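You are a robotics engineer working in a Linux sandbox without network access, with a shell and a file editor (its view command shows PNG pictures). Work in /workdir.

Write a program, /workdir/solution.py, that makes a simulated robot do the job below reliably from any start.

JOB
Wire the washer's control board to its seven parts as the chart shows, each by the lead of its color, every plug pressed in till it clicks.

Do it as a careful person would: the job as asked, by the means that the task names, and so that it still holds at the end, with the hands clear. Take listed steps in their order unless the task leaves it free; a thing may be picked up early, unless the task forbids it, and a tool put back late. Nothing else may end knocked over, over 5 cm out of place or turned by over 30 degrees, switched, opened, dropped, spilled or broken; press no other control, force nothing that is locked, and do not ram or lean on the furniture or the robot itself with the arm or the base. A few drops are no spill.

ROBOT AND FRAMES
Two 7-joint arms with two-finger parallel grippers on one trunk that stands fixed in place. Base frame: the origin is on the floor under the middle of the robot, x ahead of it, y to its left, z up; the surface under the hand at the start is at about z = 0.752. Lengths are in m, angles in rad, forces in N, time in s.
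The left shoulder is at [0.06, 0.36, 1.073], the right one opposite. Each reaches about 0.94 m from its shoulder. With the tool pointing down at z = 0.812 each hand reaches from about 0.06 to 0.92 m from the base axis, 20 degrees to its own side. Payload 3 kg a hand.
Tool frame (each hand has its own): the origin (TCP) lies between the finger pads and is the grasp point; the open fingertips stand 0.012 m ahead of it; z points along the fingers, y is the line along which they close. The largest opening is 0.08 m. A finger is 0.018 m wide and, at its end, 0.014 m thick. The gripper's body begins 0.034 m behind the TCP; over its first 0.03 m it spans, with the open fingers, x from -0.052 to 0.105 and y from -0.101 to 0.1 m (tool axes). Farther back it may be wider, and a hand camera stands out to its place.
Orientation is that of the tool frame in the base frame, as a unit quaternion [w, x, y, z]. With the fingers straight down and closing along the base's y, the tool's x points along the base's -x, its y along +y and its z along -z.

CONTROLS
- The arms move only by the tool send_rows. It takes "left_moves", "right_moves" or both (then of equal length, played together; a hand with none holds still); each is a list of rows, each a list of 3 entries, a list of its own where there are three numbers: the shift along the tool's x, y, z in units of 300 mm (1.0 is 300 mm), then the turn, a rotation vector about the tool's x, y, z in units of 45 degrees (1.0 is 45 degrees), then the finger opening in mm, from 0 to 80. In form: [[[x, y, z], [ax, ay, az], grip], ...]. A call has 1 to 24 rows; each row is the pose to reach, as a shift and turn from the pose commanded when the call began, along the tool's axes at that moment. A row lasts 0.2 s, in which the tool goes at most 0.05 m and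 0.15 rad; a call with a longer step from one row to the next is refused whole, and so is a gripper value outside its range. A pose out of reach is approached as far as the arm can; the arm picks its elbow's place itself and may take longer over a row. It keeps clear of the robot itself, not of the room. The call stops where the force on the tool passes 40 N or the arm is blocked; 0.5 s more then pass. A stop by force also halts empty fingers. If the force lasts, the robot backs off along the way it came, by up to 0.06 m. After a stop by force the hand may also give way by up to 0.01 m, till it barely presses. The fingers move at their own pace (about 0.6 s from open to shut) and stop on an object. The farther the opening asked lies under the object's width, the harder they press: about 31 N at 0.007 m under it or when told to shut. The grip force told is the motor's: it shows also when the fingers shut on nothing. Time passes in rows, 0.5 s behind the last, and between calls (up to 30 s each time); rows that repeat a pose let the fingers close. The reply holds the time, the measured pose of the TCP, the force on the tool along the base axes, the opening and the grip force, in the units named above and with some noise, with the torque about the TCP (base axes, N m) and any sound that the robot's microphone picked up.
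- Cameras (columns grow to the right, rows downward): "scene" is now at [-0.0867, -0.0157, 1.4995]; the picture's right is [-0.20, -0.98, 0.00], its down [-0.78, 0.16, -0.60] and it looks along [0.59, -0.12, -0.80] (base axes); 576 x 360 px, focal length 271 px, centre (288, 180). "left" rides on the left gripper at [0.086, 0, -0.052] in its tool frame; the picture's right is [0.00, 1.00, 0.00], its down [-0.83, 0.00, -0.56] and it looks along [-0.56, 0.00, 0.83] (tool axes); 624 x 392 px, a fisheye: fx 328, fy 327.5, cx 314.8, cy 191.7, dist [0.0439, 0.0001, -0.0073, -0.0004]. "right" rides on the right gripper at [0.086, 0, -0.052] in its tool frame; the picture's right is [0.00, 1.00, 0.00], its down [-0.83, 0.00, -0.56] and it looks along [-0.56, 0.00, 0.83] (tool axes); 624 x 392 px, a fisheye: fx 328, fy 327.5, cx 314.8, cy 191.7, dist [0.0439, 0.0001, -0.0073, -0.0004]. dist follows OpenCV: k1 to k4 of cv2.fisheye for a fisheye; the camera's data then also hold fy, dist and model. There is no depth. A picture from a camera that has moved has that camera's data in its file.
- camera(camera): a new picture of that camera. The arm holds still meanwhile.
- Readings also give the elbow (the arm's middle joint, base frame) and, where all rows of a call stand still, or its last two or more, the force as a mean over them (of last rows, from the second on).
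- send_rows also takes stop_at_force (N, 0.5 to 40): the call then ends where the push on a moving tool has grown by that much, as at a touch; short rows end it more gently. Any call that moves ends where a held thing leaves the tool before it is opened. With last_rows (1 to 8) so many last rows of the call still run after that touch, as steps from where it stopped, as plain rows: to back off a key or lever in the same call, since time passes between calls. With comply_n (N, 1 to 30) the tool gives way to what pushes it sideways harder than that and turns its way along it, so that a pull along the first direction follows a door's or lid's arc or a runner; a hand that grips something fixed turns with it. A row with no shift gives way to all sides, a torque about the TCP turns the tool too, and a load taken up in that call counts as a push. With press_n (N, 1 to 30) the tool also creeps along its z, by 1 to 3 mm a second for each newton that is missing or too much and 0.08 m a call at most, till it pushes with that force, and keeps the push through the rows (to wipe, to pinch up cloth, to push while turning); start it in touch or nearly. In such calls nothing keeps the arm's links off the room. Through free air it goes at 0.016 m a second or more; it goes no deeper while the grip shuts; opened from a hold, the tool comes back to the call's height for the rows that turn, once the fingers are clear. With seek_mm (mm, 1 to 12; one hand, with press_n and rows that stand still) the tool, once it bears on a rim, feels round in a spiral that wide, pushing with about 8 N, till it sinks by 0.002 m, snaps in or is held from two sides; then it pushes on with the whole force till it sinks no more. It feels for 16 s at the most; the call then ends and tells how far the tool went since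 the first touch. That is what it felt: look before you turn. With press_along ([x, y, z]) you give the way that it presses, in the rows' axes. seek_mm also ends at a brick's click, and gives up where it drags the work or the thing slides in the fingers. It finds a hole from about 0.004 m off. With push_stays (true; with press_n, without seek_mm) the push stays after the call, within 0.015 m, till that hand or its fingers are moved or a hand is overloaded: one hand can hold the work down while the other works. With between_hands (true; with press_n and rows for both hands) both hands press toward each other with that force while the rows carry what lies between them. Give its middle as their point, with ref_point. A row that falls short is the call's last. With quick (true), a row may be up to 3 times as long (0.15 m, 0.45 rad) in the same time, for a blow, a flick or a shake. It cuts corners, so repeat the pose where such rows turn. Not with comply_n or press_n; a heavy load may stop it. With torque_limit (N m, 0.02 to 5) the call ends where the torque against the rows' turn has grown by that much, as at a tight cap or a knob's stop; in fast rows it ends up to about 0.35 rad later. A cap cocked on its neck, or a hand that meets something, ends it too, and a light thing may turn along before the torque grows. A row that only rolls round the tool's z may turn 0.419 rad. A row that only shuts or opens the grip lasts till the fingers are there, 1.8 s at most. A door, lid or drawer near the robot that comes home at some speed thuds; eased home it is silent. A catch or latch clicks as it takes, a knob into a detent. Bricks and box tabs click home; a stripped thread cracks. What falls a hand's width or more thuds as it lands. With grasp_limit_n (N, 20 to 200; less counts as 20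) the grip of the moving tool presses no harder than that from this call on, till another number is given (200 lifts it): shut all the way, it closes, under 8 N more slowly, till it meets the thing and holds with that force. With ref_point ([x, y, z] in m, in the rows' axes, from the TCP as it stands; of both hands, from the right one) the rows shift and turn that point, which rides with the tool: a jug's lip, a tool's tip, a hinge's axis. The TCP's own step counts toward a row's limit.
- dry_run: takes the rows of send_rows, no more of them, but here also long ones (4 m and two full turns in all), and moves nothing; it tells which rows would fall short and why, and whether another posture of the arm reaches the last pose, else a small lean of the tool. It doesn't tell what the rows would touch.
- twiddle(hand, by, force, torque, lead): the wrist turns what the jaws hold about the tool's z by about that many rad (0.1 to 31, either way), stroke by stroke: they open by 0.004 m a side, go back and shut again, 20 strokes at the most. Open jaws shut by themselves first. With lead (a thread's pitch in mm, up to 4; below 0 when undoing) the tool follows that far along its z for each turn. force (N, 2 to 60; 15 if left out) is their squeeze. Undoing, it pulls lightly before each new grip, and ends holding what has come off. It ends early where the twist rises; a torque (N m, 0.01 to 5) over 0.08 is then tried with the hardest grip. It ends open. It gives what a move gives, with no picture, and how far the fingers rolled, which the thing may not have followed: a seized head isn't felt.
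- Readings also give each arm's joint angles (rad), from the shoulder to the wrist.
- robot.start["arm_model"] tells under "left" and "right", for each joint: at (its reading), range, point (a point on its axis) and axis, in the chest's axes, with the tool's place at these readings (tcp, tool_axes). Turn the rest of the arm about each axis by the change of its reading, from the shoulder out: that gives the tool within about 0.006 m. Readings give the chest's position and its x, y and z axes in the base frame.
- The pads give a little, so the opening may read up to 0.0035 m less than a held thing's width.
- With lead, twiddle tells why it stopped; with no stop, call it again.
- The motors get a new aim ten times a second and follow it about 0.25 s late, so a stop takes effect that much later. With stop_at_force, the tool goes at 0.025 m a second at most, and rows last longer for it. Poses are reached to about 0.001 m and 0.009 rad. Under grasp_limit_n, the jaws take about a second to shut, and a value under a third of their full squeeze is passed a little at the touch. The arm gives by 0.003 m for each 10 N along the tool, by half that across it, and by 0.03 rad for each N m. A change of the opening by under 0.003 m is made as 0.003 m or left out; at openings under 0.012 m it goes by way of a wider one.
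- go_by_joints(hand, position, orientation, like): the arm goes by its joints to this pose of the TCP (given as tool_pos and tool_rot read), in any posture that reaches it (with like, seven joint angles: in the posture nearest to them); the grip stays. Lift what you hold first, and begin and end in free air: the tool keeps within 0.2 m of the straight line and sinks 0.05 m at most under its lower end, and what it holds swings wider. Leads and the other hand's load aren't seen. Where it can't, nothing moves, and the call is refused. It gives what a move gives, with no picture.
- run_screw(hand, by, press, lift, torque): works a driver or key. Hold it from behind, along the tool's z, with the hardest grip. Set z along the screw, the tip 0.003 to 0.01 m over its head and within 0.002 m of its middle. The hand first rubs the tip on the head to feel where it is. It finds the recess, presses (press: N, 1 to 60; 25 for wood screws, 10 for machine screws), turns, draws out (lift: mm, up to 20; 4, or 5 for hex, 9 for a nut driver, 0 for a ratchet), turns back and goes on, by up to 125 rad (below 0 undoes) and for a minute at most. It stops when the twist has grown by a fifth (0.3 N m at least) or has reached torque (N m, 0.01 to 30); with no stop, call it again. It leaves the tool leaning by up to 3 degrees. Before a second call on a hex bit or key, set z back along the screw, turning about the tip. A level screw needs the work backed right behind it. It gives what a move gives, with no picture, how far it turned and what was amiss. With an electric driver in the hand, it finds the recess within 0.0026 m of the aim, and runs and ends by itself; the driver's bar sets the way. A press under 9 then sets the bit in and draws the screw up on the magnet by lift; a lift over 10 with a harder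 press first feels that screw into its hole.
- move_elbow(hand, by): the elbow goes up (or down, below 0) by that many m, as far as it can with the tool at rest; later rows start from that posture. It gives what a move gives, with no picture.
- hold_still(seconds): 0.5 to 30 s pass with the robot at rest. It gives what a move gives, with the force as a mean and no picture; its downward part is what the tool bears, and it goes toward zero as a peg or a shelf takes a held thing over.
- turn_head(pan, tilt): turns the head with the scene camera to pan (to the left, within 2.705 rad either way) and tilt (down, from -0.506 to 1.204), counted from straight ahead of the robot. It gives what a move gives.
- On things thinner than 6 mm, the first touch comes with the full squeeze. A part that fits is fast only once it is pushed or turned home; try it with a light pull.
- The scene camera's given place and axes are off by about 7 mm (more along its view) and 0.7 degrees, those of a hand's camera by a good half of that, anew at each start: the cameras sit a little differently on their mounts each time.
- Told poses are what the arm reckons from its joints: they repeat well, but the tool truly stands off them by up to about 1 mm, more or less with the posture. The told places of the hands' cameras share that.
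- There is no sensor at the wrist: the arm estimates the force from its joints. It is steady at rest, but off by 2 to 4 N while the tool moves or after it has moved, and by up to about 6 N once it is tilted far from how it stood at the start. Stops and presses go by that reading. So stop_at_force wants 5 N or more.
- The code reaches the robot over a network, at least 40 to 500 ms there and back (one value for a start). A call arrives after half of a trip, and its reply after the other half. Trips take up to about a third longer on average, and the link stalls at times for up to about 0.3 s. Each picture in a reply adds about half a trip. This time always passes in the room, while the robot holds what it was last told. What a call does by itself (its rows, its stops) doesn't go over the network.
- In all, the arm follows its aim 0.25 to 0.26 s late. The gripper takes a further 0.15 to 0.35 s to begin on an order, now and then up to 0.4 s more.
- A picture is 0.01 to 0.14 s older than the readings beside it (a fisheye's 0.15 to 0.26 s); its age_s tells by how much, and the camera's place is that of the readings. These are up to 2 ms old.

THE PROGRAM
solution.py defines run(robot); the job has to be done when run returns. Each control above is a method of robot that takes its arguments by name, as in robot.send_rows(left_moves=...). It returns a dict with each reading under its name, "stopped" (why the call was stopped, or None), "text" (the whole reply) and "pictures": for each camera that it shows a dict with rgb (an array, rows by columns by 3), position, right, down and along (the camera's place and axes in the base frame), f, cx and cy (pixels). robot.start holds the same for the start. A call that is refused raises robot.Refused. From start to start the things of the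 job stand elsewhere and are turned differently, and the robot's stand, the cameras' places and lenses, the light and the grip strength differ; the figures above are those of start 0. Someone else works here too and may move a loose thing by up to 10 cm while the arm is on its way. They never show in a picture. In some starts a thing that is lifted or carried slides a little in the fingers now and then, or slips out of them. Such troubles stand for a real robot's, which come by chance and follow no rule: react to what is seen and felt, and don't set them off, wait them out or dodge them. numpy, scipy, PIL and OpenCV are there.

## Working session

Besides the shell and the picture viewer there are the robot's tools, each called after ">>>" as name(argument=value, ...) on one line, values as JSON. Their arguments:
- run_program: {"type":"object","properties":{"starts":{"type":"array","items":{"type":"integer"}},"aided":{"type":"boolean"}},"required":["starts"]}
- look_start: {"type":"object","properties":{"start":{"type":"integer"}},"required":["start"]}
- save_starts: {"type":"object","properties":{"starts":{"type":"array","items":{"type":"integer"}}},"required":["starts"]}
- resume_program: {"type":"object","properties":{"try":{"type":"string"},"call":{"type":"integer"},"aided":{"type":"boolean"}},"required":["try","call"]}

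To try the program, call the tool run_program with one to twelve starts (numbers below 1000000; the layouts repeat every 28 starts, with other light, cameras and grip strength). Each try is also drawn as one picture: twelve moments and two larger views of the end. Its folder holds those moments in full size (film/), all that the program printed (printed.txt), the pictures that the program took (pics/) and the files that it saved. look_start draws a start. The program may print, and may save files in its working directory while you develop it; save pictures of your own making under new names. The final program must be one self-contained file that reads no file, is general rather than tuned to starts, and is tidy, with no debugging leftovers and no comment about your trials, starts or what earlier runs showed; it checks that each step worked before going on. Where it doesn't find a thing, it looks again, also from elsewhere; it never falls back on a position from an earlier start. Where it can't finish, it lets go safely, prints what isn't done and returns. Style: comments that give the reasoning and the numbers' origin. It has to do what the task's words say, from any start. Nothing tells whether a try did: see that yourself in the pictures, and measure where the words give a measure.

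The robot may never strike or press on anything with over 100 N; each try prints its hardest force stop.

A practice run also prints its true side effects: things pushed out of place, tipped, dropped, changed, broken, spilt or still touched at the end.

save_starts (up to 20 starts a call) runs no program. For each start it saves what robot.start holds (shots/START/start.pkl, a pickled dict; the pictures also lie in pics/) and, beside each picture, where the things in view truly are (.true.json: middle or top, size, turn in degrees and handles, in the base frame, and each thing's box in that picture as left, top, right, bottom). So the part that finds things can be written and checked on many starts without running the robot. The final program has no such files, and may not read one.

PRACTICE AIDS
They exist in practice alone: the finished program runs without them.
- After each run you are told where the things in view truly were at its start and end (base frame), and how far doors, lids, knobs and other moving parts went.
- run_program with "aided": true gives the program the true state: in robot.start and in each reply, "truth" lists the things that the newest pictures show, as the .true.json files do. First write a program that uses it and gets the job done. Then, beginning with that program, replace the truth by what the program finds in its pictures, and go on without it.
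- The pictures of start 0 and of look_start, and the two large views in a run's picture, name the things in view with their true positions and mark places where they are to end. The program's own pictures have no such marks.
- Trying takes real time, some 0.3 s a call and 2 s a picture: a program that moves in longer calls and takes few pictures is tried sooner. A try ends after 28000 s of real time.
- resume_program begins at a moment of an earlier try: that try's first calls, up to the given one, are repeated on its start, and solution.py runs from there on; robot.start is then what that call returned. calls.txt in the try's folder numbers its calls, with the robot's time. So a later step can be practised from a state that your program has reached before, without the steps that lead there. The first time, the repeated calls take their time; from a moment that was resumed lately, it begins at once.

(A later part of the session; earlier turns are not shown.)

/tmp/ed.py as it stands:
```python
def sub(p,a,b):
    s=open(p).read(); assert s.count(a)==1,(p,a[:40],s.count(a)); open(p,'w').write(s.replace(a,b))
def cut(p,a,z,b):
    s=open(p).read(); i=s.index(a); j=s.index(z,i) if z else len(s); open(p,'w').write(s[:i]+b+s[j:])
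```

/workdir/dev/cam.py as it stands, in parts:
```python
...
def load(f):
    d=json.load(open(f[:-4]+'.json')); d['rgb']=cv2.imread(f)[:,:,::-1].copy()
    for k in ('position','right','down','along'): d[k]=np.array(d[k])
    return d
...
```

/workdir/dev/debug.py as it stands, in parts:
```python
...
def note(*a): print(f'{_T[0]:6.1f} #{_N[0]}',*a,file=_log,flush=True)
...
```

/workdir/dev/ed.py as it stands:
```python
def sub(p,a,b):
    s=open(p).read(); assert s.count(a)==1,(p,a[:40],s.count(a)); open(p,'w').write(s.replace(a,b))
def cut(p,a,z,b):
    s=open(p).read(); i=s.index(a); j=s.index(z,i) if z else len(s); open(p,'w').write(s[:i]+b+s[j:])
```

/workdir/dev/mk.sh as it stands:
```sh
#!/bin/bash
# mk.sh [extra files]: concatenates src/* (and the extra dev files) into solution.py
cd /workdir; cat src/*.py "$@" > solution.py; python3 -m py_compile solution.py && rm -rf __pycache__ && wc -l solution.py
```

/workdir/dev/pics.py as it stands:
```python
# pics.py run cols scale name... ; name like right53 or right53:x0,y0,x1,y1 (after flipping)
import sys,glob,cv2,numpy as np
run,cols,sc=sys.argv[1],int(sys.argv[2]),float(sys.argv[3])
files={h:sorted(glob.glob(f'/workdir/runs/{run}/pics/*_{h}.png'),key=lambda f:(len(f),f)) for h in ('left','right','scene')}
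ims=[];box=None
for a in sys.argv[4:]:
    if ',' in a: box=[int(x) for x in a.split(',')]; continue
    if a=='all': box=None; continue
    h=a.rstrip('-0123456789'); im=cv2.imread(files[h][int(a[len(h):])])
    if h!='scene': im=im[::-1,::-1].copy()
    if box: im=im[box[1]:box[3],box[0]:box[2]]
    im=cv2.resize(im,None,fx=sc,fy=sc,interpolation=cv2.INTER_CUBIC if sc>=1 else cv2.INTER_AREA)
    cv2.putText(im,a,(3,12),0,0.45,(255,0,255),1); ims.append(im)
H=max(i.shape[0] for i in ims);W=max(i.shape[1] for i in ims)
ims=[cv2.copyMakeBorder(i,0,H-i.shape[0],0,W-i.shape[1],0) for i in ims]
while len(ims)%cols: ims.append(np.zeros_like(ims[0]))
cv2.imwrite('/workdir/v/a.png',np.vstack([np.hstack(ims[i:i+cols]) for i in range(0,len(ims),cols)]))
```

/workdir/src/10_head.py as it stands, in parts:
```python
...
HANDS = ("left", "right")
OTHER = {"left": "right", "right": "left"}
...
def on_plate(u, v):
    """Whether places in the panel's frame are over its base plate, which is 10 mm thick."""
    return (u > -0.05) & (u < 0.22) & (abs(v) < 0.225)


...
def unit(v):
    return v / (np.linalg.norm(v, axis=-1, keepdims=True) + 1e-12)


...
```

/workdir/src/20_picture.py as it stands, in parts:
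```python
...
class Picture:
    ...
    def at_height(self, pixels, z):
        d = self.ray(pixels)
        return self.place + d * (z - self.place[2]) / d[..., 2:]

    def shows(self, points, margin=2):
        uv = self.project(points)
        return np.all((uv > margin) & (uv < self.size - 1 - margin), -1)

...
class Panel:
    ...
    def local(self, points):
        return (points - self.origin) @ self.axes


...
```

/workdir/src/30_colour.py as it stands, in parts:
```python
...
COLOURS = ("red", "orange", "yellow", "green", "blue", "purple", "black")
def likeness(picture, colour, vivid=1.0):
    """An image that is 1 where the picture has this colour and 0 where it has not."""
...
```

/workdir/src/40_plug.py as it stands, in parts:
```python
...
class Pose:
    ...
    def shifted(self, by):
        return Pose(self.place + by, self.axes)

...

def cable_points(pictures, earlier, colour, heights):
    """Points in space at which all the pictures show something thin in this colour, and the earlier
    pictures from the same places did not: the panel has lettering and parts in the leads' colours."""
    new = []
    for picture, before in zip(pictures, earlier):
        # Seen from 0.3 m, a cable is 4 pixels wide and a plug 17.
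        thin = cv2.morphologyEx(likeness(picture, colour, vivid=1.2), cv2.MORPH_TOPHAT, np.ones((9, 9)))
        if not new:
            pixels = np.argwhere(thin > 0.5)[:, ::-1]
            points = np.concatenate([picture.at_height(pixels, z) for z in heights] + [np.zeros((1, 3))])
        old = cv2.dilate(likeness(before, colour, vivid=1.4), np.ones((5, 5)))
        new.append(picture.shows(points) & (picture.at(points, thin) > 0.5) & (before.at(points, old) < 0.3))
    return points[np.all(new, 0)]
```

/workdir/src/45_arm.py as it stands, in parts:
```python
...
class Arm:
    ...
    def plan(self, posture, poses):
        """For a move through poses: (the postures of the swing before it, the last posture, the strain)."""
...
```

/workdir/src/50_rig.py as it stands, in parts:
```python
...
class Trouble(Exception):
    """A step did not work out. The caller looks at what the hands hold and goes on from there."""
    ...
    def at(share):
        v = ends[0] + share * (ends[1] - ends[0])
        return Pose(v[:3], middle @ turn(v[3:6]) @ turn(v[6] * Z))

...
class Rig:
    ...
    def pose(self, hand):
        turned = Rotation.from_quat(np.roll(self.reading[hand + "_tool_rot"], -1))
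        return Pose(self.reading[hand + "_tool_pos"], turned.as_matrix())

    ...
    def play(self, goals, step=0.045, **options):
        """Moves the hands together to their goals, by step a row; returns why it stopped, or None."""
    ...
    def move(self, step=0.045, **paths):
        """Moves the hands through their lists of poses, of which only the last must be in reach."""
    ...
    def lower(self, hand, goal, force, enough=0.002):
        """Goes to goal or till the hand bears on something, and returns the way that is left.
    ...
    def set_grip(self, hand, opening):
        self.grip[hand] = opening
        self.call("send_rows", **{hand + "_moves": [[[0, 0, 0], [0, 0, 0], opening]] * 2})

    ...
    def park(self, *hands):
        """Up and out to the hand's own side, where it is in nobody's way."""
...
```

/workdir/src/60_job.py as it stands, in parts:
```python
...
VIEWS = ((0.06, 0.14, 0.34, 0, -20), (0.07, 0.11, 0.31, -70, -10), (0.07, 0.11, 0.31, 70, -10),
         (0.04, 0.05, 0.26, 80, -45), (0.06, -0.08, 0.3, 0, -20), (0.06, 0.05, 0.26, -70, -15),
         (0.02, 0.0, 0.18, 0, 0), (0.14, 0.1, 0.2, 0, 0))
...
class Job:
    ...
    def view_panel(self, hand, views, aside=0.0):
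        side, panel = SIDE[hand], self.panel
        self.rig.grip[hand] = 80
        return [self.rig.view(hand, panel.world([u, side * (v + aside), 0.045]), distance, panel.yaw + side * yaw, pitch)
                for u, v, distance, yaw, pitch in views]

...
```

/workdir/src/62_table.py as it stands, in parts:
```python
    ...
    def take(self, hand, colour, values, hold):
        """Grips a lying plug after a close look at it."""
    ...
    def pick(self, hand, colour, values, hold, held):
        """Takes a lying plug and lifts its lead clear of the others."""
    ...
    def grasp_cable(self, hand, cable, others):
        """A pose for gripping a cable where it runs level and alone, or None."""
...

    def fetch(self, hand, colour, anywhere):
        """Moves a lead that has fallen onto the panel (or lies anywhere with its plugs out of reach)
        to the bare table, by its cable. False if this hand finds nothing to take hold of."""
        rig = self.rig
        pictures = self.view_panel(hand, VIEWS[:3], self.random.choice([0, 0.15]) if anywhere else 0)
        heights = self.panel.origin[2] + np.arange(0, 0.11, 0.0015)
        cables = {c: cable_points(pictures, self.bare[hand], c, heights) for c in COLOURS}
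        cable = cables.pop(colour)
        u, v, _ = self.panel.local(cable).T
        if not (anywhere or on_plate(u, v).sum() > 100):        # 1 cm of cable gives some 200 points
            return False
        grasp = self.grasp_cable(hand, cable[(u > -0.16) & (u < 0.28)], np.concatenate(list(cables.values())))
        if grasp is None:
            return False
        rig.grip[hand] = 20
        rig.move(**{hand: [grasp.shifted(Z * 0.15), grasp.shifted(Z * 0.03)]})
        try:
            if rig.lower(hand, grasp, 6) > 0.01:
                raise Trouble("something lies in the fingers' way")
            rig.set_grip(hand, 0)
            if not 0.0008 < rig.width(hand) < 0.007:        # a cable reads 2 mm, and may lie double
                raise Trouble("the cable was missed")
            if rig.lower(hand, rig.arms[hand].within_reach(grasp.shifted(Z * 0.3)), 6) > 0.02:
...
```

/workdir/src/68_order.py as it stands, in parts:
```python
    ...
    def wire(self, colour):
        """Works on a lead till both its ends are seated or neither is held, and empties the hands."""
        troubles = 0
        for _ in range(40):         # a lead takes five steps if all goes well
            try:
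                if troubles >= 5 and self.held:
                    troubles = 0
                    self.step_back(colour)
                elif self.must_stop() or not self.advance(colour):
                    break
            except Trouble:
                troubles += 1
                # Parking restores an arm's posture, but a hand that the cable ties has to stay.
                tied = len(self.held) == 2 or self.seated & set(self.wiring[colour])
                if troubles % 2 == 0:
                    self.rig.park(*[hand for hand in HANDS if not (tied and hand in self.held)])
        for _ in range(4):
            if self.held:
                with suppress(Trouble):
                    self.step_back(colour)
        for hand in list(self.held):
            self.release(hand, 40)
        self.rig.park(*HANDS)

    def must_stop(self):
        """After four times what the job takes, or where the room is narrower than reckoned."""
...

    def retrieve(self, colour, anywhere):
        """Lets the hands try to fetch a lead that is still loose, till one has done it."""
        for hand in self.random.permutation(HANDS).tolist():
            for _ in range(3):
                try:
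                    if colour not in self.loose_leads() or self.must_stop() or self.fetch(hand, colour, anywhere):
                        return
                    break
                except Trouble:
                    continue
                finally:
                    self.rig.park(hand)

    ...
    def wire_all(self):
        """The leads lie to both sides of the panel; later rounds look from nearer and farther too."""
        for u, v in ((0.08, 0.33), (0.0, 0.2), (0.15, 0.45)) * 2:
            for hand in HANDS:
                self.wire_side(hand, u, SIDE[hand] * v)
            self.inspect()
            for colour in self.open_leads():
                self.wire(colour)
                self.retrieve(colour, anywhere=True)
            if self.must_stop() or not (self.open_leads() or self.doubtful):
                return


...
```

```bash
cd /workdir && grep -E "lying \('right" runs/026_start101/log.txt runs/026_start106/log.txt | cut -c1-260; python3 - <<'E'
import pickle
for s in (101,106):
    P=pickle.load(open(f'runs/026_start{s}/pics.pkl','rb'))
    print(s,[(p[0],p[1][:4],p[3]) for p in P if p[0][0]=='r' and p[1] in('lying_near','take')])
Q=pickle.load(open('runs/026_start106/calls.pkl','rb'))
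for q in Q:
    if 860<q['n']<871: print(q['n'],q['who'][:3],q['stopped'] and q['stopped'][:80])
E
sed -n '862,872p' runs/026_start106/calls.txt | cut -c1-250
```

```text
runs/026_start101/log.txt: 825.1 #517 lying ('right', 0.08, -0.33) [(1.0, 'red', [0.505, -0.42, 1.263]), (1.0, 'purple', [0.402, -0.4, 1.802]), (2.0, 'red', [0.544, -0.43, 1.247]), (2.0, 'purple', [0.443, -0.392, 1.76]), (2.0, 'black', [0.659, -0.393, 1.761])]
runs/026_start101/log.txt:1040.5 #656 lying ('right', 0.08, -0.33) [(0.0, 'black', [0.659, -0.393, 1.751]), (0.0, 'black', [0.7, -0.385, 1.744])]
runs/026_start101/log.txt:1206.9 #765 lying ('right', 0.08, -0.33) []
runs/026_start101/log.txt:1291.1 #809 lying ('right', 0.0, -0.2) [(0.0, 'purple', [0.516, -0.474, 1.432]), (0.0, 'purple', [0.539, -0.525, 1.05])]
runs/026_start106/log.txt: 861.5 #471 lying ('right', 0.08, -0.33) [(0.0, 'red', [0.662, -0.402, 1.378]), (0.0, 'purple', [0.583, -0.421, 1.507]), (0.0, 'purple', [0.541, -0.419, 1.482]), (0.0, 'black', [0.711, -0.4, 1.956]), (0.0, 'black', [0.75, -0.384, 1.97
runs/026_start106/log.txt:1052.7 #576 lying ('right', 0.08, -0.33) [(0.0, 'purple', [0.584, -0.421, 1.474]), (0.0, 'purple', [0.542, -0.418, 1.493]), (0.0, 'black', [0.712, -0.399, 1.961]), (0.0, 'black', [0.75, -0.383, 1.978])]
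runs/026_start106/log.txt:1233.0 #676 lying ('right', 0.08, -0.33) [(0.0, 'black', [0.752, -0.383, 1.979]), (0.0, 'black', [0.713, -0.399, 1.974])]
runs/026_start106/log.txt:1290.7 #708 lying ('right', 0.08, -0.33) []
runs/026_start106/log.txt:1353.0 #743 lying ('right', 0.0, -0.2) [(1.64, 'black', [0.731, -0.395, 2.225])]
runs/026_start106/log.txt:1372.7 #755 lying ('right', 0.0, -0.2) [(2.51, 'black', [0.732, -0.394, 2.197])]
runs/026_start106/log.txt:1393.1 #767 lying ('right', 0.0, -0.2) [(5.75, 'black', [0.731, -0.395, 2.213])]
runs/026_start106/log.txt:1414.6 #779 lying ('right', 0.0, -0.2) [(2.96, 'black', [0.73, -0.395, 2.217])]
runs/026_start106/log.txt:1434.2 #791 lying ('right', 0.0, -0.2) [(7.03, 'black', [0.706, -0.405, 1.976]), (7.44, 'black', [0.73, -0.394, 2.241])]
runs/026_start106/log.txt:1454.9 #803 lying ('right', 0.0, -0.2) [(3.25, 'black', [0.705, -0.405, 1.972]), (11.68, 'black', [0.732, -0.394, 2.194])]
runs/026_start106/log.txt:1474.9 #815 lying ('right', 0.0, -0.2) [(6.9, 'black', [0.705, -0.405, 1.989]), (13.76, 'black', [0.736, -0.391, 2.141])]
101 [('right29', 'lyin', 511), ('right30', 'lyin', 513), ('right31', 'lyin', 515), ('right32', 'lyin', 517), ('right33', 'take', 520), ('right36', 'lyin', 656), ('right37', 'take', 659), ('right40', 'lyin', 765), ('right45', 'lyin', 809), ('right46', 'take', 812)]
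106 [('right34', 'lyin', 465), ('right35', 'lyin', 467), ('right36', 'lyin', 469), ('right37', 'lyin', 471), ('right38', 'take', 474), ('right41', 'lyin', 572), ('right42', 'lyin', 574), ('right43', 'lyin', 576), ('right44', 'take', 579), ('right47', 'lyin', 676), ('right48', 'take', 679), ('right52', 'lyin', 708), ('right57', 'lyin', 743), ('right58', 'take', 746), ('right59', 'lyin', 755), ('right60', 'take', 758), ('right61', 'lyin', 767), ('right62', 'take', 770), ('right63', 'lyin', 779), ('right64', 'take', 782), ('right65', 'lyin', 791), ('right66', 'take', 794), ('right67', 'lyin', 803), ('right68', 'take', 806), ('right69', 'lyin', 815), ('right70', 'take', 818)]
861 ['set_grip', 'shut_on_body', 'catch'] None
862 ['play', 'move', 'bring'] None
863 ['play', 'move', 'bring'] None
864 ['play', 'move', 'bring'] None
865 ['play', 'move', 'insert'] None
866 ['play', 'lower', 'insert'] stopped in row 5 (right hand): the force on the tool changed by as much as was a
867 ['play', 'lower', 'insert'] stopped in row 3 (right hand): the force on the tool changed by as much as was a
868 ['play', 'insert', 'advance'] None
869 ['set_grip', 'release', 'advance'] None
870 ['play', 'move', 'straighten'] None
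862 1552.2 s send_rows
863 1554.5 s send_rows
864 1557.8 s send_rows
865 1559.5 s send_rows
866 1560.8 s send_rows
867 1562.6 s send_rows
868 1563.9 s send_rows
869 1565.6 s send_rows
870 1567.1 s send_rows
871 1571.9 s send_rows
872 1574.0 s send_rows
```

```bash
cd /workdir && awk '$1>1232 && $1<1375' runs/026_start106/log.txt | grep -v swing | sed -e 's/  */ /g' | cut -c1-170 | head -32; python3 dev/pics.py 026_start101 3 0.8 right29 right36 right40 && cp v/a.png v/b.png && python3 dev/pics.py 026_start106 3 0.8 right47 right52 right57 right58 right64 right66 && python3 -c "
import cv2,numpy as np
cv2.imwrite('v/a.png',np.vstack([cv2.imread('v/b.png'),cv2.imread('v/a.png')]))"
```

```text
1233.0 #676 lying ('right', 0.08, -0.33) [(0.0, 'black', [0.752, -0.383, 1.979]), (0.0, 'black', [0.713, -0.399, 1.974])]
1233.0 #676 plan ('black', array([ 0.7517, -0.3834, 1.9788]), array([0.006 , 0.0166, 0.7854])) dry runs 0
1233.0 #676 pick right black [ 0.7517 -0.3834 1.9788] [0.006 0.0166 0.7854]
1233.0 #676 take right black [ 0.7517 -0.3834 1.9788]
1238.3 #679 fit take ['right48'] 0.66 start [ 0.7517 -0.3834 1.9788] -> [ 0.7508 -0.3831 1.9725]
1244.4 #683 shut right 15.4
1246.3 #684 send_rows ['r'] stopped: stopped in row 6 (right hand): the held thing left the tool heard: None [ 1. 1. -0.] [ 0. -1. -1.] []
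1246.3 #684 play right miss [ 0.7 1.9 -9. ] [-0.001 0.001 0.002] [0.3, -1.2, -0.7] [-0.312, 0.976, 0.086, 1.121, 0.522, 1.576, 0.778] stopped in row 6 (right hand): the h
1246.3 #684 TROUBLE in pick : stopped in row 6 (right hand): the held thing left the tool; the commanded pose is now the measured one
1246.3 #684 wire black
1254.5 #688 fetch right black False
1269.7 #696 fetch left black False
1290.7 #708 lying ('right', 0.08, -0.33) []
1290.7 #708 plan None dry runs 0
1293.7 #709 inspect
1311.5 #719 wire black
1313.7 #721 fetch right black True
1323.6 #727 cable 144 1728 None
1328.4 #729 fetch left black True
1338.8 #735 cable 5 3199 None
1347.5 #740 lying ('left', 0.0, 0.2) []
1347.5 #740 plan None dry runs 0
1353.0 #743 lying ('right', 0.0, -0.2) [(1.64, 'black', [0.731, -0.395, 2.225])]
1353.0 #743 plan ('black', array([ 0.7309, -0.3949, 2.2248]), array([0.006 , 0.0166, 0.7854])) dry runs 0
1353.0 #743 pick right black [ 0.7309 -0.3949 2.2248] [0.006 0.0166 0.7854]
1353.0 #743 take right black [ 0.7309 -0.3949 2.2248]
1358.0 #746 fit take ['right58'] 0.49 start [ 0.7309 -0.3949 2.2248] -> [ 0.7329 -0.3943 2.1453]
1362.6 #749 send_rows ['r'] stopped: stopped in row 5 (right hand): TOUCH heard: None [1. 0. 0.] [-0. -1. 3.] []
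1362.6 #749 play right miss [ 0.4 1. 15.1] [-0.002 0. -0. ]
1363.9 #750 send_rows ['r'] stopped: stopped in row 3 (right hand): TOUCH heard: None [ 1. 1. -0.] [ 0. -2. 0.] []
1363.9 #750 play right miss [ 0.7 0.2 15.2] [-0.001 0.002 0. ]
1365.4 #751 TROUBLE in take : something lies in the fingers' way
```

View /workdir/v/a.png

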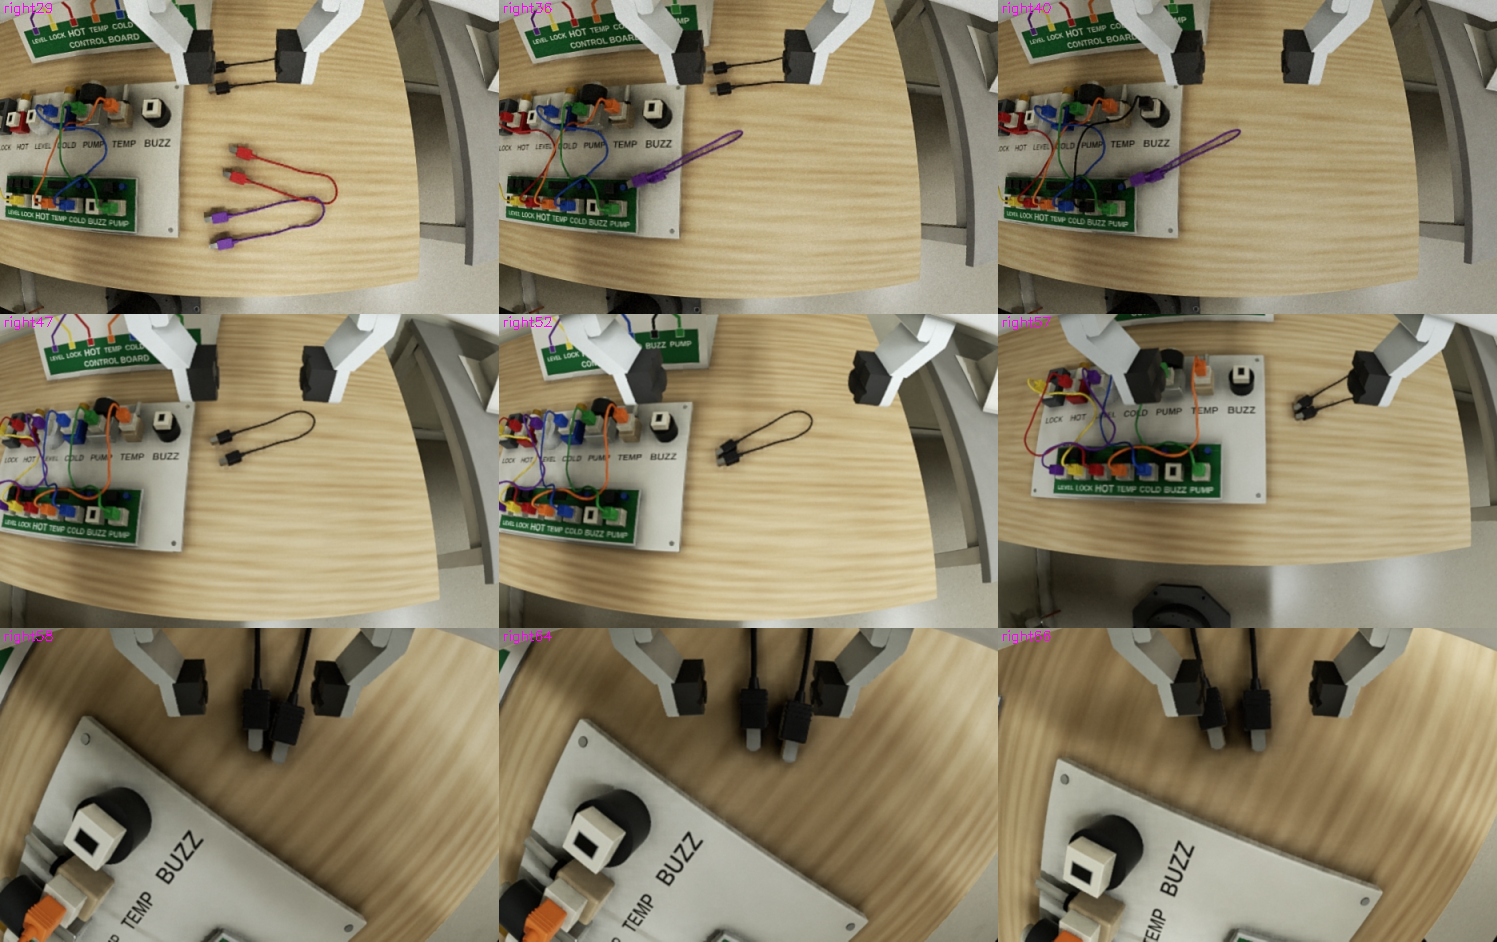

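```bash
cd /workdir && python3 - <<'E'
exec(open('dev/ed.py').read())
cut('src/40_plug.py','def cable_points',None,'''def cable_points(pictures, bare, panel, colour):
    """Points in space at which all the pictures show something thin in this colour. The panel has
    lettering and parts in the leads' colours; its bare pictures from the same places rule them out."""
    # Seen from 0.3 m, a cable is 4 pixels wide and a plug 17.
    thin = [cv2.morphologyEx(likeness(p, colour, vivid=1.2), cv2.MORPH_TOPHAT, np.ones((9, 9))) for p in pictures]
    pixels = np.argwhere(thin[0] > 0.5)[:, ::-1]
    points = np.concatenate([pictures[0].at_height(pixels, z) for z in panel.origin[2] + np.arange(0, 0.11, 0.0015)])
    if len(points) == 0:
        return points
    seen = np.min([p.at(points, t) * p.shows(points) for p, t in zip(pictures, thin)], 0) > 0.5
    fixed = np.max([p.at(points, cv2.dilate(likeness(p, colour, vivid=1.4), np.ones((5, 5)))) for p in bare], 0) > 0.3
    u, v, _ = panel.local(points).T
    return points[seen & (~fixed | (abs(v) > 0.24) | (u < -0.065))]
''')
sub('src/62_table.py','''        heights = self.panel.origin[2] + np.arange(0, 0.11, 0.0015)
        cables = {c: cable_points(pictures, self.bare[hand], c, heights) for c in COLOURS}
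''','''        cables = {c: cable_points(pictures, self.bare[hand], self.panel, c) for c in COLOURS}
''')
sub('src/68_order.py','''            with suppress(Trouble):
                self.pick(hand, *plan)
            if self.held:
                self.wire(plan[0])
                self.retrieve(plan[0], anywhere=False)
            self.rig.park(hand)
''','''            colour = plan[0]
            with suppress(Trouble):
                self.pick(hand, *plan)
            if self.held:
                self.wire(colour)
                self.retrieve(colour, (hand, OTHER[hand]), anywhere=False)
            elif self.tries[colour] % 3 == 2:       # its plugs lie badly: laid out anew, they may lie better
                self.rig.park(hand)
                self.retrieve(colour, [hand], anywhere=True)
            self.rig.park(hand)
''')
sub('src/68_order.py','''    def retrieve(self, colour, anywhere):
        """Lets the hands try to fetch a lead that is still loose, till one has done it."""
        for hand in self.random.permutation(HANDS).tolist():
''','''    def retrieve(self, colour, hands, anywhere):
        """Lets the hands try to fetch a lead that is still loose, till one has done it."""
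        for hand in hands:
''')
sub('src/68_order.py','self.retrieve(colour, anywhere=True)','self.retrieve(colour, self.random.permutation(HANDS).tolist(), anywhere=True)')
E
grep -n "random.choice" src/*; ls dev; cat dev/e11.py
```

```text
src/62_table.py:135:        pictures = self.view_panel(hand, VIEWS[:3], self.random.choice([0, 0.15]) if anywhere else 0)
base.py
cache9.py
cal0.npy
cal9.pkl
cam.py
debug.py
e1.py
e10.py
e11.py
e12.py
e2.py
e3.py
e4.py
e5.py
e6.py
e7.py
e8.py
e9.py
ed.py
ends.py
fits.py
ikfit.py
mk.sh
mock.py
mont.py
off.py
pics.py
reach.py
runs.py
s15.py
t1.py
t10.py
t11.py
t12.py
t13.py
t14.py
t15.py
t16.py
t17.py
t18.py
t19.py
t2.py
t20.py
t21.py
t22.py
t23.py
t24.py
t25.py
t3.py
t30.py
t31.py
t32.py
t4.py
t5.py
t6.py
t7.py
t8.py
t9.py
tr.sh
def run(robot):
    rig=Rig(robot); rig.park(*HANDS)
    for pan,tilt in ((1.57,0.1),(0.9,0.1),(2.3,0.1),(1.57,.7),(-1.57,0.2),(0,0)):
        robot.turn_head(pan=pan,tilt=tilt); robot.camera(camera='scene')
    for yaw in (90,120):
        rig.play({'right':Pose([.4,-.15,1.3],attitude(yaw-30,50))}); robot.camera(camera='right')
```

```bash
cd /workdir && python3 - <<'E'
exec(open('dev/ed.py').read())
cut('src/62_table.py','    def fetch(self','        rig.grip[hand] = 20','''    def find_cable(self, hand, colour, anywhere):
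        """Looks over the panel, and with anywhere also beside it, for a place to grip this cable."""
        for aside in (0, 0.17) if anywhere else (0,):
            pictures = self.view_panel(hand, VIEWS[:3], aside)
            cables = {c: cable_points(pictures, self.bare[hand], self.panel, c) for c in COLOURS}
            cable = cables.pop(colour)
            u, v, _ = self.panel.local(cable).T
            if anywhere or on_plate(u, v).sum() > 100:      # 1 cm of cable gives some 200 points
                usable = (u > -0.16) & (u < 0.28) & ~(on_plate(u, v) & (aside > 0))
                grasp = self.grasp_cable(hand, cable[usable], np.concatenate(list(cables.values())))
                if grasp:
                    return grasp
        return None

    def fetch(self, hand, colour, anywhere):
        """Moves a lead whose plugs cannot be taken where they lie to the bare table, by its cable.
        False if this hand finds nothing to take hold of."""
        rig, grasp = self.rig, self.find_cable(hand, colour, anywhere)
        if not grasp:
            return False
''')
E
sed -n '/def grasp_cable/,$p' src/62_table.py
cat > dev/e13.py <<'E'
# twin experiment: each lead's plugs are first pushed together, then the program has to get it; after the pick it is laid away
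_pick=Job.pick; _seen=set(); _done=set()
def _pk(self,hand,colour,values,hold,held):
    rig=self.rig
    if colour not in _seen:
        _seen.add(colour)
        ends=[v for c,n,v in _LAST[0] if n==colour and not np.allclose(v,values)]
        if ends:
            self.take(hand,colour,values,hold)
            d=np.r_[ends[0][:2]-values[:2],0]; d=d-unit(d)*.0165; P=rig.pose(hand)
            rig.move(.01,**{hand:[P.shifted(d+.002*Z)]}); rig.set_grip(hand,19); rig.move(.02,**{hand:[P.shifted(d+.05*Z)]})
            # the finger has shoved the twin on: squeeze both together
            rig.set_grip(hand,75); c=P.shifted(d+unit(d)*.014)
            rig.move(**{hand:[c.shifted(.04*Z)]}); rig.lower(hand,c.shifted(.002*Z),8); rig.set_grip(hand,34); rig.set_grip(hand,50); rig.move(.02,**{hand:[c.shifted(.08*Z)]})
            note('TWINNED',colour); raise Trouble('twinned')
    _pick(self,hand,colour,values,hold,held)
    note('GOT',colour,self.tries[colour])
Job.pick=_pk
_LAST=[None]; _ln=Job.lying_near
def _ln2(self,*a):
    _LAST[0]=_ln(self,*a); return _LAST[0]
Job.lying_near=_ln2
E
dev/mk.sh dev/debug.py dev/e13.py
```

```text
    def grasp_cable(self, hand, cable, others):
        """A pose for gripping a cable where it runs level and alone, or None."""
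        ways = []
        for point in self.random.permutation(cable)[:200]:
            near = np.linalg.norm(cable - point, axis=1)
            middle = cable[near < 0.008].mean(0)
            spreads, axes = np.linalg.eigh(np.cov(np.r_[cable[near < 0.02], [point]][:, :2].T))
            # 40 mm of a cable spread by 11 mm along it and 1 mm across; lettering is shorter and wider.
            if spreads[1] < 0.008 ** 2 or spreads[0] > 0.002 ** 2:
                continue
            gap = np.linalg.norm((others - middle)[:, :2], axis=1).min(initial=0.03)
            heading = np.degrees(np.arctan2(axes[1, 1], axes[0, 1]))
            for askew in (0, 20, -20, 40, -40):
                ways += [(-100 * gap + abs(askew) / 40 + self.random.random(), Pose(middle + 0.009 * Z, attitude(heading + askew + flip, pitch)))
                         for flip in (0, 180) for pitch in (0, -15)]
        for _, grasp in [way for way in sorted(ways, key=lambda way: way[0]) if self.has_room(way[1], 0.004)][:40]:
            if self.rig.reaches(hand, [grasp.shifted(Z * 0.15), grasp]):
                return grasp.shifted(-0.004 * Z)
        return None

    def find_cable(self, hand, colour, anywhere):
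        """Looks over the panel, and with anywhere also beside it, for a place to grip this cable."""
        for aside in (0, 0.17) if anywhere else (0,):
            pictures = self.view_panel(hand, VIEWS[:3], aside)
            cables = {c: cable_points(pictures, self.bare[hand], self.panel, c) for c in COLOURS}
            cable = cables.pop(colour)
            u, v, _ = self.panel.local(cable).T
            if anywhere or on_plate(u, v).sum() > 100:      # 1 cm of cable gives some 200 points
                usable = (u > -0.16) & (u < 0.28) & ~(on_plate(u, v) & (aside > 0))
                grasp = self.grasp_cable(hand, cable[usable], np.concatenate(list(cables.values())))
                if grasp:
                    return grasp
        return None

    def fetch(self, hand, colour, anywhere):
        """Moves a lead whose plugs cannot be taken where they lie to the bare table, by its cable.
        False if this hand finds nothing to take hold of."""
        rig, grasp = self.rig, self.find_cable(hand, colour, anywhere)
        if not grasp:
            return False
        rig.grip[hand] = 20
        rig.move(**{hand: [grasp.shifted(Z * 0.15), grasp.shifted(Z * 0.03)]})
        try:
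            if rig.lower(hand, grasp, 6) > 0.01:
                raise Trouble("something lies in the fingers' way")
            rig.set_grip(hand, 0)
            if not 0.0008 < rig.width(hand) < 0.007:        # a cable reads 2 mm, and may lie double
                raise Trouble("the cable was missed")
            if rig.lower(hand, rig.arms[hand].within_reach(grasp.shifted(Z * 0.3)), 6) > 0.02:
                rig.lower(hand, grasp, 6)
                raise Trouble("the cable does not come freely")
            self.lay_down(hand)
        finally:
            self.release(hand, 26)
        return True

1514 solution.py
```

```bash
cd /workdir && cat >> dev/e13.py <<'E'
# repeated guarded descents, to see whether the force spike recurs
_b3=Job.bring
def _b4(self,hand,socket):
    _b3(self,hand,socket); rig=self.rig
    if self.tries[socket]: return
    r=np.random.default_rng(socket)
    for k in range(10):
        home=self.home(hand,socket).shifted(np.r_[r.normal(0,.0004,2),0])
        rig.move(.02,**{hand:[home.shifted(Z*.022)]})
        rig.play({hand:home},.004,stop_at_force=6)
    note('DESCENTS')
Job.bring=_b4
E
dev/mk.sh dev/debug.py dev/e13.py
```

```text
1526 solution.py
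```

>>> run_program(starts=[106,80,4,5,100,99,9,10], aided=true)

```text
start 106: the program ran to its end; ended at 3686 s after 2041 calls; force stops 0; side effects: none; picture: runs/027_start106/film.png
truly, at the start (base frame, m): yellow lead middle [0.722, 0.302, 0.743]; yellow plug middle [0.683, 0.206, 0.748], turned -100.0 degrees; yellow plug middle [0.725, 0.199, 0.748], turned -98.0 degrees; red lead middle [0.625, -0.491, 0.743]; red plug middle [0.622, -0.387, 0.748], turned -103.0 degrees; red plug middle [0.664, -0.395, 0.748], turned -104.0 degrees; purple lead middle [0.556, -0.515, 0.743]; purple plug middle [0.542, -0.412, 0.748], turned -94.0 degrees; purple plug middle [0.584, -0.414, 0.748], turned -91.0 degrees; blue lead middle [0.512, 0.309, 0.743]; blue plug middle [0.489, 0.208, 0.748], turned -94.0 degrees; blue plug middle [0.531, 0.207, 0.748], turned -90.0 degrees; green lead middle [0.884, 0.261, 0.743]; green plug middle [0.853, 0.162, 0.748], turned -95.0 degrees; green plug middle [0.894, 0.158, 0.748], turned -99.0 degrees; orange lead middle [0.6, 0.299, 0.743]
truly, at the end (base frame, m): yellow lead middle [0.702, 0.001, 0.822]; yellow plug middle [0.76, 0.086, 0.804], turned 0.0 degrees; yellow plug middle [0.605, -0.016, 0.784], turned -180.0 degrees; red lead middle [0.699, -0.053, 0.821]; red plug middle [0.76, 0.024, 0.804], turned 1.0 degrees; red plug middle [0.605, -0.058, 0.784], turned 0.0 degrees; purple lead middle [0.688, -0.002, 0.802]; purple plug middle [0.605, 0.026, 0.784], turned 0.0 degrees; purple plug middle [0.76, -0.038, 0.804], turned 0.0 degrees; blue lead middle [0.696, -0.16, 0.829]; blue plug middle [0.605, -0.142, 0.784], turned -1.0 degrees; blue plug middle [0.76, -0.1, 0.804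], turned -180.0 degrees; green lead middle [0.689, -0.214, 0.795]; green plug middle [0.76, -0.162, 0.804], turned 0.0 degrees; green plug middle [0.605, -0.226, 0.784], turned 0.0 degrees; orange lead middle [0.686, -0.159, 0.831]
All seven leads are plugged in.

start 80: the program ran to its end; ended at 3958 s after 2218 calls; force stops 3, the hardest at 74 N; side effects: none; picture: runs/027_start80/film.png
truly, at the start (base frame, m): yellow lead middle [0.5, 0.259, 0.743]; yellow plug middle [0.478, 0.158, 0.748], turned -90.0 degrees; yellow plug middle [0.52, 0.158, 0.748], turned -88.0 degrees; red lead middle [0.481, -0.528, 0.743]; red plug middle [0.459, -0.426, 0.748], turned -92.0 degrees; red plug middle [0.501, -0.426, 0.748], turned -93.0 degrees; purple lead middle [0.293, -0.499, 0.743]; purple plug middle [0.316, -0.398, 0.748], turned -113.0 degrees; purple plug middle [0.355, -0.416, 0.748], turned -111.0 degrees; blue lead middle [0.335, 0.237, 0.743]; blue plug middle [0.309, 0.137, 0.748], turned -96.0 degrees; blue plug middle [0.351, 0.134, 0.748], turned -92.0 degrees; green lead middle [0.719, 0.191, 0.743]; green plug middle [0.662, 0.105, 0.748], turned -111.0 degrees; green plug middle [0.7, 0.089, 0.748], turned -115.0 degrees; orange lead middle [0.41, 0.269, 0.743]
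truly, at the end (base frame, m): yellow lead middle [0.501, -0.046, 0.835]; yellow plug middle [0.405, -0.066, 0.784], turned 0.0 degrees; yellow plug middle [0.56, 0.036, 0.804], turned 0.0 degrees; red lead middle [0.505, -0.1, 0.847]; red plug middle [0.405, -0.108, 0.784], turned 0.0 degrees; red plug middle [0.56, -0.026, 0.804], turned -179.0 degrees; purple lead middle [0.465, -0.077, 0.818]; purple plug middle [0.405, -0.024, 0.784], turned -180.0 degrees; purple plug middle [0.56, -0.088, 0.804], turned 180.0 degrees; blue lead middle [0.483, -0.189, 0.798]; blue plug middle [0.405, -0.192, 0.784], turned -180.0 degrees; blue plug middle [0.56, -0.15, 0.804], turned -180.0 degrees; green lead middle [0.47, -0.21, 0.823]; green plug middle [0.405, -0.276, 0.784], turned -180.0 degrees; green plug middle [0.56, -0.212, 0.804], turned 0.0 degrees; orange lead middle [0.501, -0.19, 0.809]
All seven leads are plugged in.

start 4: the program ran to its end; ended at 4734 s after 2547 calls; force stops 4, the hardest at 64 N; side effects: none; picture: runs/027_start4/film.png
truly, at the start (base frame, m): yellow lead middle [0.461, 0.43, 0.743]; yellow plug middle [0.442, 0.328, 0.748], turned -88.0 degrees; yellow plug middle [0.484, 0.329, 0.748], turned -86.0 degrees; red lead middle [0.39, -0.33, 0.743]; red plug middle [0.386, -0.226, 0.748], turned -101.0 degrees; red plug middle [0.427, -0.232, 0.748], turned -103.0 degrees; purple lead middle [0.309, -0.33, 0.743]; purple plug middle [0.295, -0.228, 0.748], turned -94.0 degrees; purple plug middle [0.337, -0.23, 0.748], turned -91.0 degrees; blue lead middle [0.324, 0.434, 0.744]; blue plug middle [0.265, 0.35, 0.748], turned -146.0 degrees; blue plug middle [0.303, 0.332, 0.748], turned -129.0 degrees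; green lead middle [0.58, 0.415, 0.743]; green plug middle [0.532, 0.323, 0.748], turned -104.0 degrees; green plug middle [0.573, 0.311, 0.748], turned -108.0 degrees; orange lead middle [0.367, 0.438, 0.744]
truly, at the end (base frame, m): yellow lead middle [0.424, 0.183, 0.847]; yellow plug middle [0.355, 0.134, 0.784], turned -180.0 degrees; yellow plug middle [0.51, 0.236, 0.804], turned 0.0 degrees; red lead middle [0.444, 0.093, 0.846]; red plug middle [0.355, 0.092, 0.784], turned -179.0 degrees; red plug middle [0.51, 0.174, 0.804], turned 180.0 degrees; purple lead middle [0.415, 0.113, 0.856]; purple plug middle [0.51, 0.112, 0.804], turned 180.0 degrees; purple plug middle [0.355, 0.176, 0.784], turned -1.0 degrees; blue lead middle [0.44, 0.002, 0.871]; blue plug middle [0.355, 0.008, 0.784], turned -179.0 degrees; blue plug middle [0.51, 0.05, 0.804], turned 0.0 degrees; green lead middle [0.426, -0.014, 0.801]; green plug middle [0.355, -0.076, 0.784], turned -180.0 degrees; green plug middle [0.51, -0.012, 0.804], turned 0.0 degrees; orange lead middle [0.451, 0.018, 0.847]
All seven leads are plugged in.

start 5: the program ran to its end; ended at 4518 s after 2225 calls; force stops 1, the hardest at 48 N; side effects: none; picture: runs/027_start5/film.png
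truly, at the start (base frame, m): yellow lead middle [0.602, 0.398, 0.743]; yellow plug middle [0.537, 0.317, 0.748], turned -117.0 degrees; yellow plug middle [0.574, 0.298, 0.748], turned -115.0 degrees; red lead middle [0.461, -0.37, 0.743]; red plug middle [0.489, -0.27, 0.748], turned -120.0 degrees; red plug middle [0.526, -0.289, 0.748], turned -121.0 degrees; purple lead middle [0.358, -0.408, 0.743]; purple plug middle [0.36, -0.304, 0.748], turned -103.0 degrees; purple plug middle [0.401, -0.313, 0.748], turned -100.0 degrees; blue lead middle [0.391, 0.365, 0.743]; blue plug middle [0.371, 0.263, 0.748], turned -92.0 degrees; blue plug middle [0.413, 0.263, 0.748], turned -89.0 degrees; green lead middle [0.72, 0.33, 0.743]; green plug middle [0.722, 0.226, 0.748], turned -76.0 degrees; green plug middle [0.762, 0.236, 0.748], turned -80.0 degrees; orange lead middle [0.467, 0.377, 0.743]
truly, at the end (base frame, m): yellow lead middle [0.558, 0.105, 0.832]; yellow plug middle [0.455, 0.084, 0.784], turned -178.0 degrees; yellow plug middle [0.61, 0.186, 0.804], turned 0.0 degrees; red lead middle [0.519, 0.116, 0.823]; red plug middle [0.61, 0.124, 0.804], turned -180.0 degrees; red plug middle [0.455, 0.042, 0.784], turned 0.0 degrees; purple lead middle [0.524, 0.059, 0.823]; purple plug middle [0.455, 0.126, 0.784], turned 0.0 degrees; purple plug middle [0.61, 0.062, 0.804], turned 180.0 degrees; blue lead middle [0.525, 0.015, 0.813]; blue plug middle [0.455, -0.042, 0.784], turned 180.0 degrees; blue plug middle [0.61, 0.0, 0.804], turned -1.0 degrees; green lead middle [0.549, -0.115, 0.834]; green plug middle [0.61, -0.062, 0.804], turned 0.0 degrees; green plug middle [0.455, -0.126, 0.784], turned 180.0 degrees; orange lead middle [0.513,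 -0.083, 0.84]
All seven leads are plugged in.

start 100: the program ran to its end; ended at 3824 s after 2129 calls; force stops 3, the hardest at 40 N; side effects: none; picture: runs/027_start100/film.png
truly, at the start (base frame, m): yellow lead middle [0.6, 0.285, 0.743]; yellow plug middle [0.58, 0.183, 0.748], turned -89.0 degrees; yellow plug middle [0.622, 0.184, 0.748], turned -87.0 degrees; red lead middle [0.61, -0.51, 0.743]; red plug middle [0.553, -0.424, 0.748], turned -71.0 degrees; red plug middle [0.592, -0.408, 0.748], turned -72.0 degrees; purple lead middle [0.415, -0.454, 0.743]; purple plug middle [0.388, -0.354, 0.748], turned -87.0 degrees; purple plug middle [0.43, -0.351, 0.748], turned -84.0 degrees; blue lead middle [0.443, 0.296, 0.743]; blue plug middle [0.408, 0.198, 0.748], turned -100.0 degrees; blue plug middle [0.449, 0.192, 0.748], turned -97.0 degrees; green lead middle [0.695, 0.293, 0.743]; green plug middle [0.692, 0.189, 0.748], turned -78.0 degrees; green plug middle [0.733, 0.196, 0.748], turned -83.0 degrees; orange lead middle [0.534, 0.305, 0.743]
truly, at the end (base frame, m): yellow lead middle [0.601, 0.047, 0.795]; yellow plug middle [0.505, -0.016, 0.784], turned -180.0 degrees; yellow plug middle [0.66, 0.086, 0.804], turned -180.0 degrees; red lead middle [0.59, -0.049, 0.862]; red plug middle [0.66, 0.024, 0.804], turned -180.0 degrees; red plug middle [0.505, -0.058, 0.784], turned 0.0 degrees; purple lead middle [0.602, 0.025, 0.818]; purple plug middle [0.66, -0.038, 0.804], turned 0.0 degrees; purple plug middle [0.505, 0.026, 0.784], turned 0.0 degrees; blue lead middle [0.58, -0.091, 0.801]; blue plug middle [0.505, -0.142, 0.784], turned -180.0 degrees; blue plug middle [0.66, -0.1, 0.804], turned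 0.0 degrees; green lead middle [0.569, -0.152, 0.821]; green plug middle [0.505, -0.226, 0.784], turned -180.0 degrees; green plug middle [0.66, -0.162, 0.804], turned 0.0 degrees; orange lead middle [0.584, -0.137, 0.845]
Not done: these leads are not plugged in at both ends: black

start 99: the program ran to its end; ended at 3653 s after 2161 calls; force stops 0; side effects: none; picture: runs/027_start99/film.png
truly, at the start (base frame, m): yellow lead middle [0.669, 0.339, 0.743]; yellow plug middle [0.637, 0.241, 0.748], turned -96.0 degrees; yellow plug middle [0.678, 0.236, 0.748], turned -94.0 degrees; red lead middle [0.647, -0.416, 0.743]; red plug middle [0.58, -0.336, 0.748], turned -65.0 degrees; red plug middle [0.618, -0.317, 0.748], turned -66.0 degrees; purple lead middle [0.51, -0.425, 0.743]; purple plug middle [0.484, -0.325, 0.748], turned -87.0 degrees; purple plug middle [0.526, -0.322, 0.748], turned -84.0 degrees; blue lead middle [0.467, 0.358, 0.743]; blue plug middle [0.491, 0.257, 0.748], turned -67.0 degrees; blue plug middle [0.529, 0.275, 0.748], turned -123.0 degrees; green lead middle [0.732, 0.371, 0.743]; green plug middle [0.727, 0.267, 0.748], turned -80.0 degrees; green plug middle [0.769, 0.274, 0.748], turned -84.0 degrees; orange lead middle [0.56, 0.322, 0.743]
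truly, at the end (base frame, m): yellow lead middle [0.638, 0.073, 0.834]; yellow plug middle [0.71, 0.136, 0.804], turned 1.0 degrees; yellow plug middle [0.555, 0.034, 0.784], turned 1.0 degrees; red lead middle [0.645, 0.01, 0.819]; red plug middle [0.555, -0.008, 0.784], turned -1.0 degrees; red plug middle [0.71, 0.074, 0.804], turned -179.0 degrees; purple lead middle [0.623, 0.025, 0.807]; purple plug middle [0.71, 0.012, 0.804], turned 0.0 degrees; purple plug middle [0.555, 0.076, 0.784], turned 180.0 degrees; blue lead middle [0.632, -0.027, 0.819]; blue plug middle [0.555, -0.092, 0.784], turned -180.0 degrees; blue plug middle [0.71, -0.05, 0.804], turned -180.0 degrees; green lead middle [0.646, -0.171, 0.798]; green plug middle [0.71, -0.112, 0.805], turned 0.0 degrees; green plug middle [0.555, -0.176, 0.784], turned 180.0 degrees; orange lead middle [0.642, -0.09, 0.851]
All seven leads are plugged in.

start 9: the program ran to its end; ended at 4644 s after 2398 calls; force stops 4, the hardest at 40 N; side effects: none; picture: runs/027_start9/film.png
truly, at the start (base frame, m): yellow lead middle [0.642, 0.315, 0.743]; yellow plug middle [0.595, 0.223, 0.748], turned -105.0 degrees; yellow plug middle [0.635, 0.212, 0.748], turned -103.0 degrees; red lead middle [0.57, -0.489, 0.743]; red plug middle [0.56, -0.386, 0.748], turned -99.0 degrees; red plug middle [0.602, -0.391, 0.748], turned -100.0 degrees; purple lead middle [0.459, -0.424, 0.743]; purple plug middle [0.399, -0.339, 0.748], turned -66.0 degrees; purple plug middle [0.437, -0.322, 0.748], turned -63.0 degrees; blue lead middle [0.391, 0.288, 0.743]; blue plug middle [0.399, 0.184, 0.748], turned -77.0 degrees; blue plug middle [0.439, 0.195, 0.748], turned -74.0 degrees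; green lead middle [0.721, 0.315, 0.743]; green plug middle [0.699, 0.214, 0.748], turned -89.0 degrees; green plug middle [0.741, 0.213, 0.748], turned -93.0 degrees; orange lead middle [0.507, 0.319, 0.743]
truly, at the end (base frame, m): yellow lead middle [0.565, 0.064, 0.819]; yellow plug middle [0.505, -0.016, 0.784], turned -180.0 degrees; yellow plug middle [0.66, 0.086, 0.804], turned 0.0 degrees; red lead middle [0.604, -0.048, 0.819]; red plug middle [0.66, 0.024, 0.804], turned -180.0 degrees; red plug middle [0.505, -0.058, 0.784], turned 179.0 degrees; purple lead middle [0.593, 0.025, 0.805]; purple plug middle [0.66, -0.038, 0.804], turned 179.0 degrees; purple plug middle [0.505, 0.026, 0.784], turned 0.0 degrees; blue lead middle [0.588, -0.141, 0.796]; blue plug middle [0.66, -0.1, 0.804], turned 0.0 degrees; blue plug middle [0.505, -0.142, 0.784], turned 180.0 degrees; green lead middle [0.581, -0.159, 0.803]; green plug middle [0.505, -0.226, 0.784], turned -179.0 degrees; green plug middle [0.66, -0.162, 0.804], turned 0.0 degrees; orange lead middle [0.567, -0.189, 0.825]
Not done: these leads are not plugged in at both ends: black

start 10: the program ran to its end; ended at 3521 s after 2007 calls; force stops 3, the hardest at 40 N; side effects: none; picture: runs/027_start10/film.png
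truly, at the start (base frame, m): yellow lead middle [0.54, 0.411, 0.743]; yellow plug middle [0.482, 0.325, 0.748], turned -112.0 degrees; yellow plug middle [0.52, 0.309, 0.748], turned -110.0 degrees; red lead middle [0.445, -0.374, 0.744]; red plug middle [0.446, -0.269, 0.748], turned 146.0 degrees; red plug middle [0.486, -0.28, 0.748], turned -145.0 degrees; purple lead middle [0.428, -0.411, 0.744]; purple plug middle [0.359, -0.332, 0.748], turned -27.0 degrees; purple plug middle [0.397, -0.313, 0.748], turned -36.0 degrees; blue lead middle [0.351, 0.321, 0.743]; blue plug middle [0.296, 0.232, 0.748], turned -113.0 degrees; blue plug middle [0.336, 0.218, 0.748], turned -106.0 degrees; green lead middle [0.656, 0.38, 0.743]; green plug middle [0.609, 0.287, 0.748], turned -104.0 degrees; green plug middle [0.65, 0.276, 0.748], turned -108.0 degrees; orange lead middle [0.392, 0.386, 0.744]
truly, at the end (base frame, m): yellow lead middle [0.472, 0.16, 0.802]; yellow plug middle [0.405, 0.084, 0.784], turned -180.0 degrees; yellow plug middle [0.56, 0.186, 0.804], turned 0.0 degrees; red lead middle [0.471, 0.11, 0.819]; red plug middle [0.56, 0.124, 0.804], turned -180.0 degrees; red plug middle [0.405, 0.042, 0.784], turned 1.0 degrees; purple lead middle [0.469, 0.071, 0.809]; purple plug middle [0.405, 0.126, 0.785], turned 180.0 degrees; purple plug middle [0.56, 0.062, 0.804], turned 180.0 degrees; blue lead middle [0.482, -0.045, 0.801]; blue plug middle [0.405, -0.042, 0.784], turned 0.0 degrees; blue plug middle [0.56, 0.0, 0.804], turned -179.0 degrees; green lead middle [0.488, -0.117, 0.839]; green plug middle [0.405, -0.126, 0.784], turned -180.0 degrees; green plug middle [0.56, -0.062, 0.804], turned -180.0 degrees; orange lead middle [0.48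, -0.081, 0.806]
All seven leads are plugged in.
```

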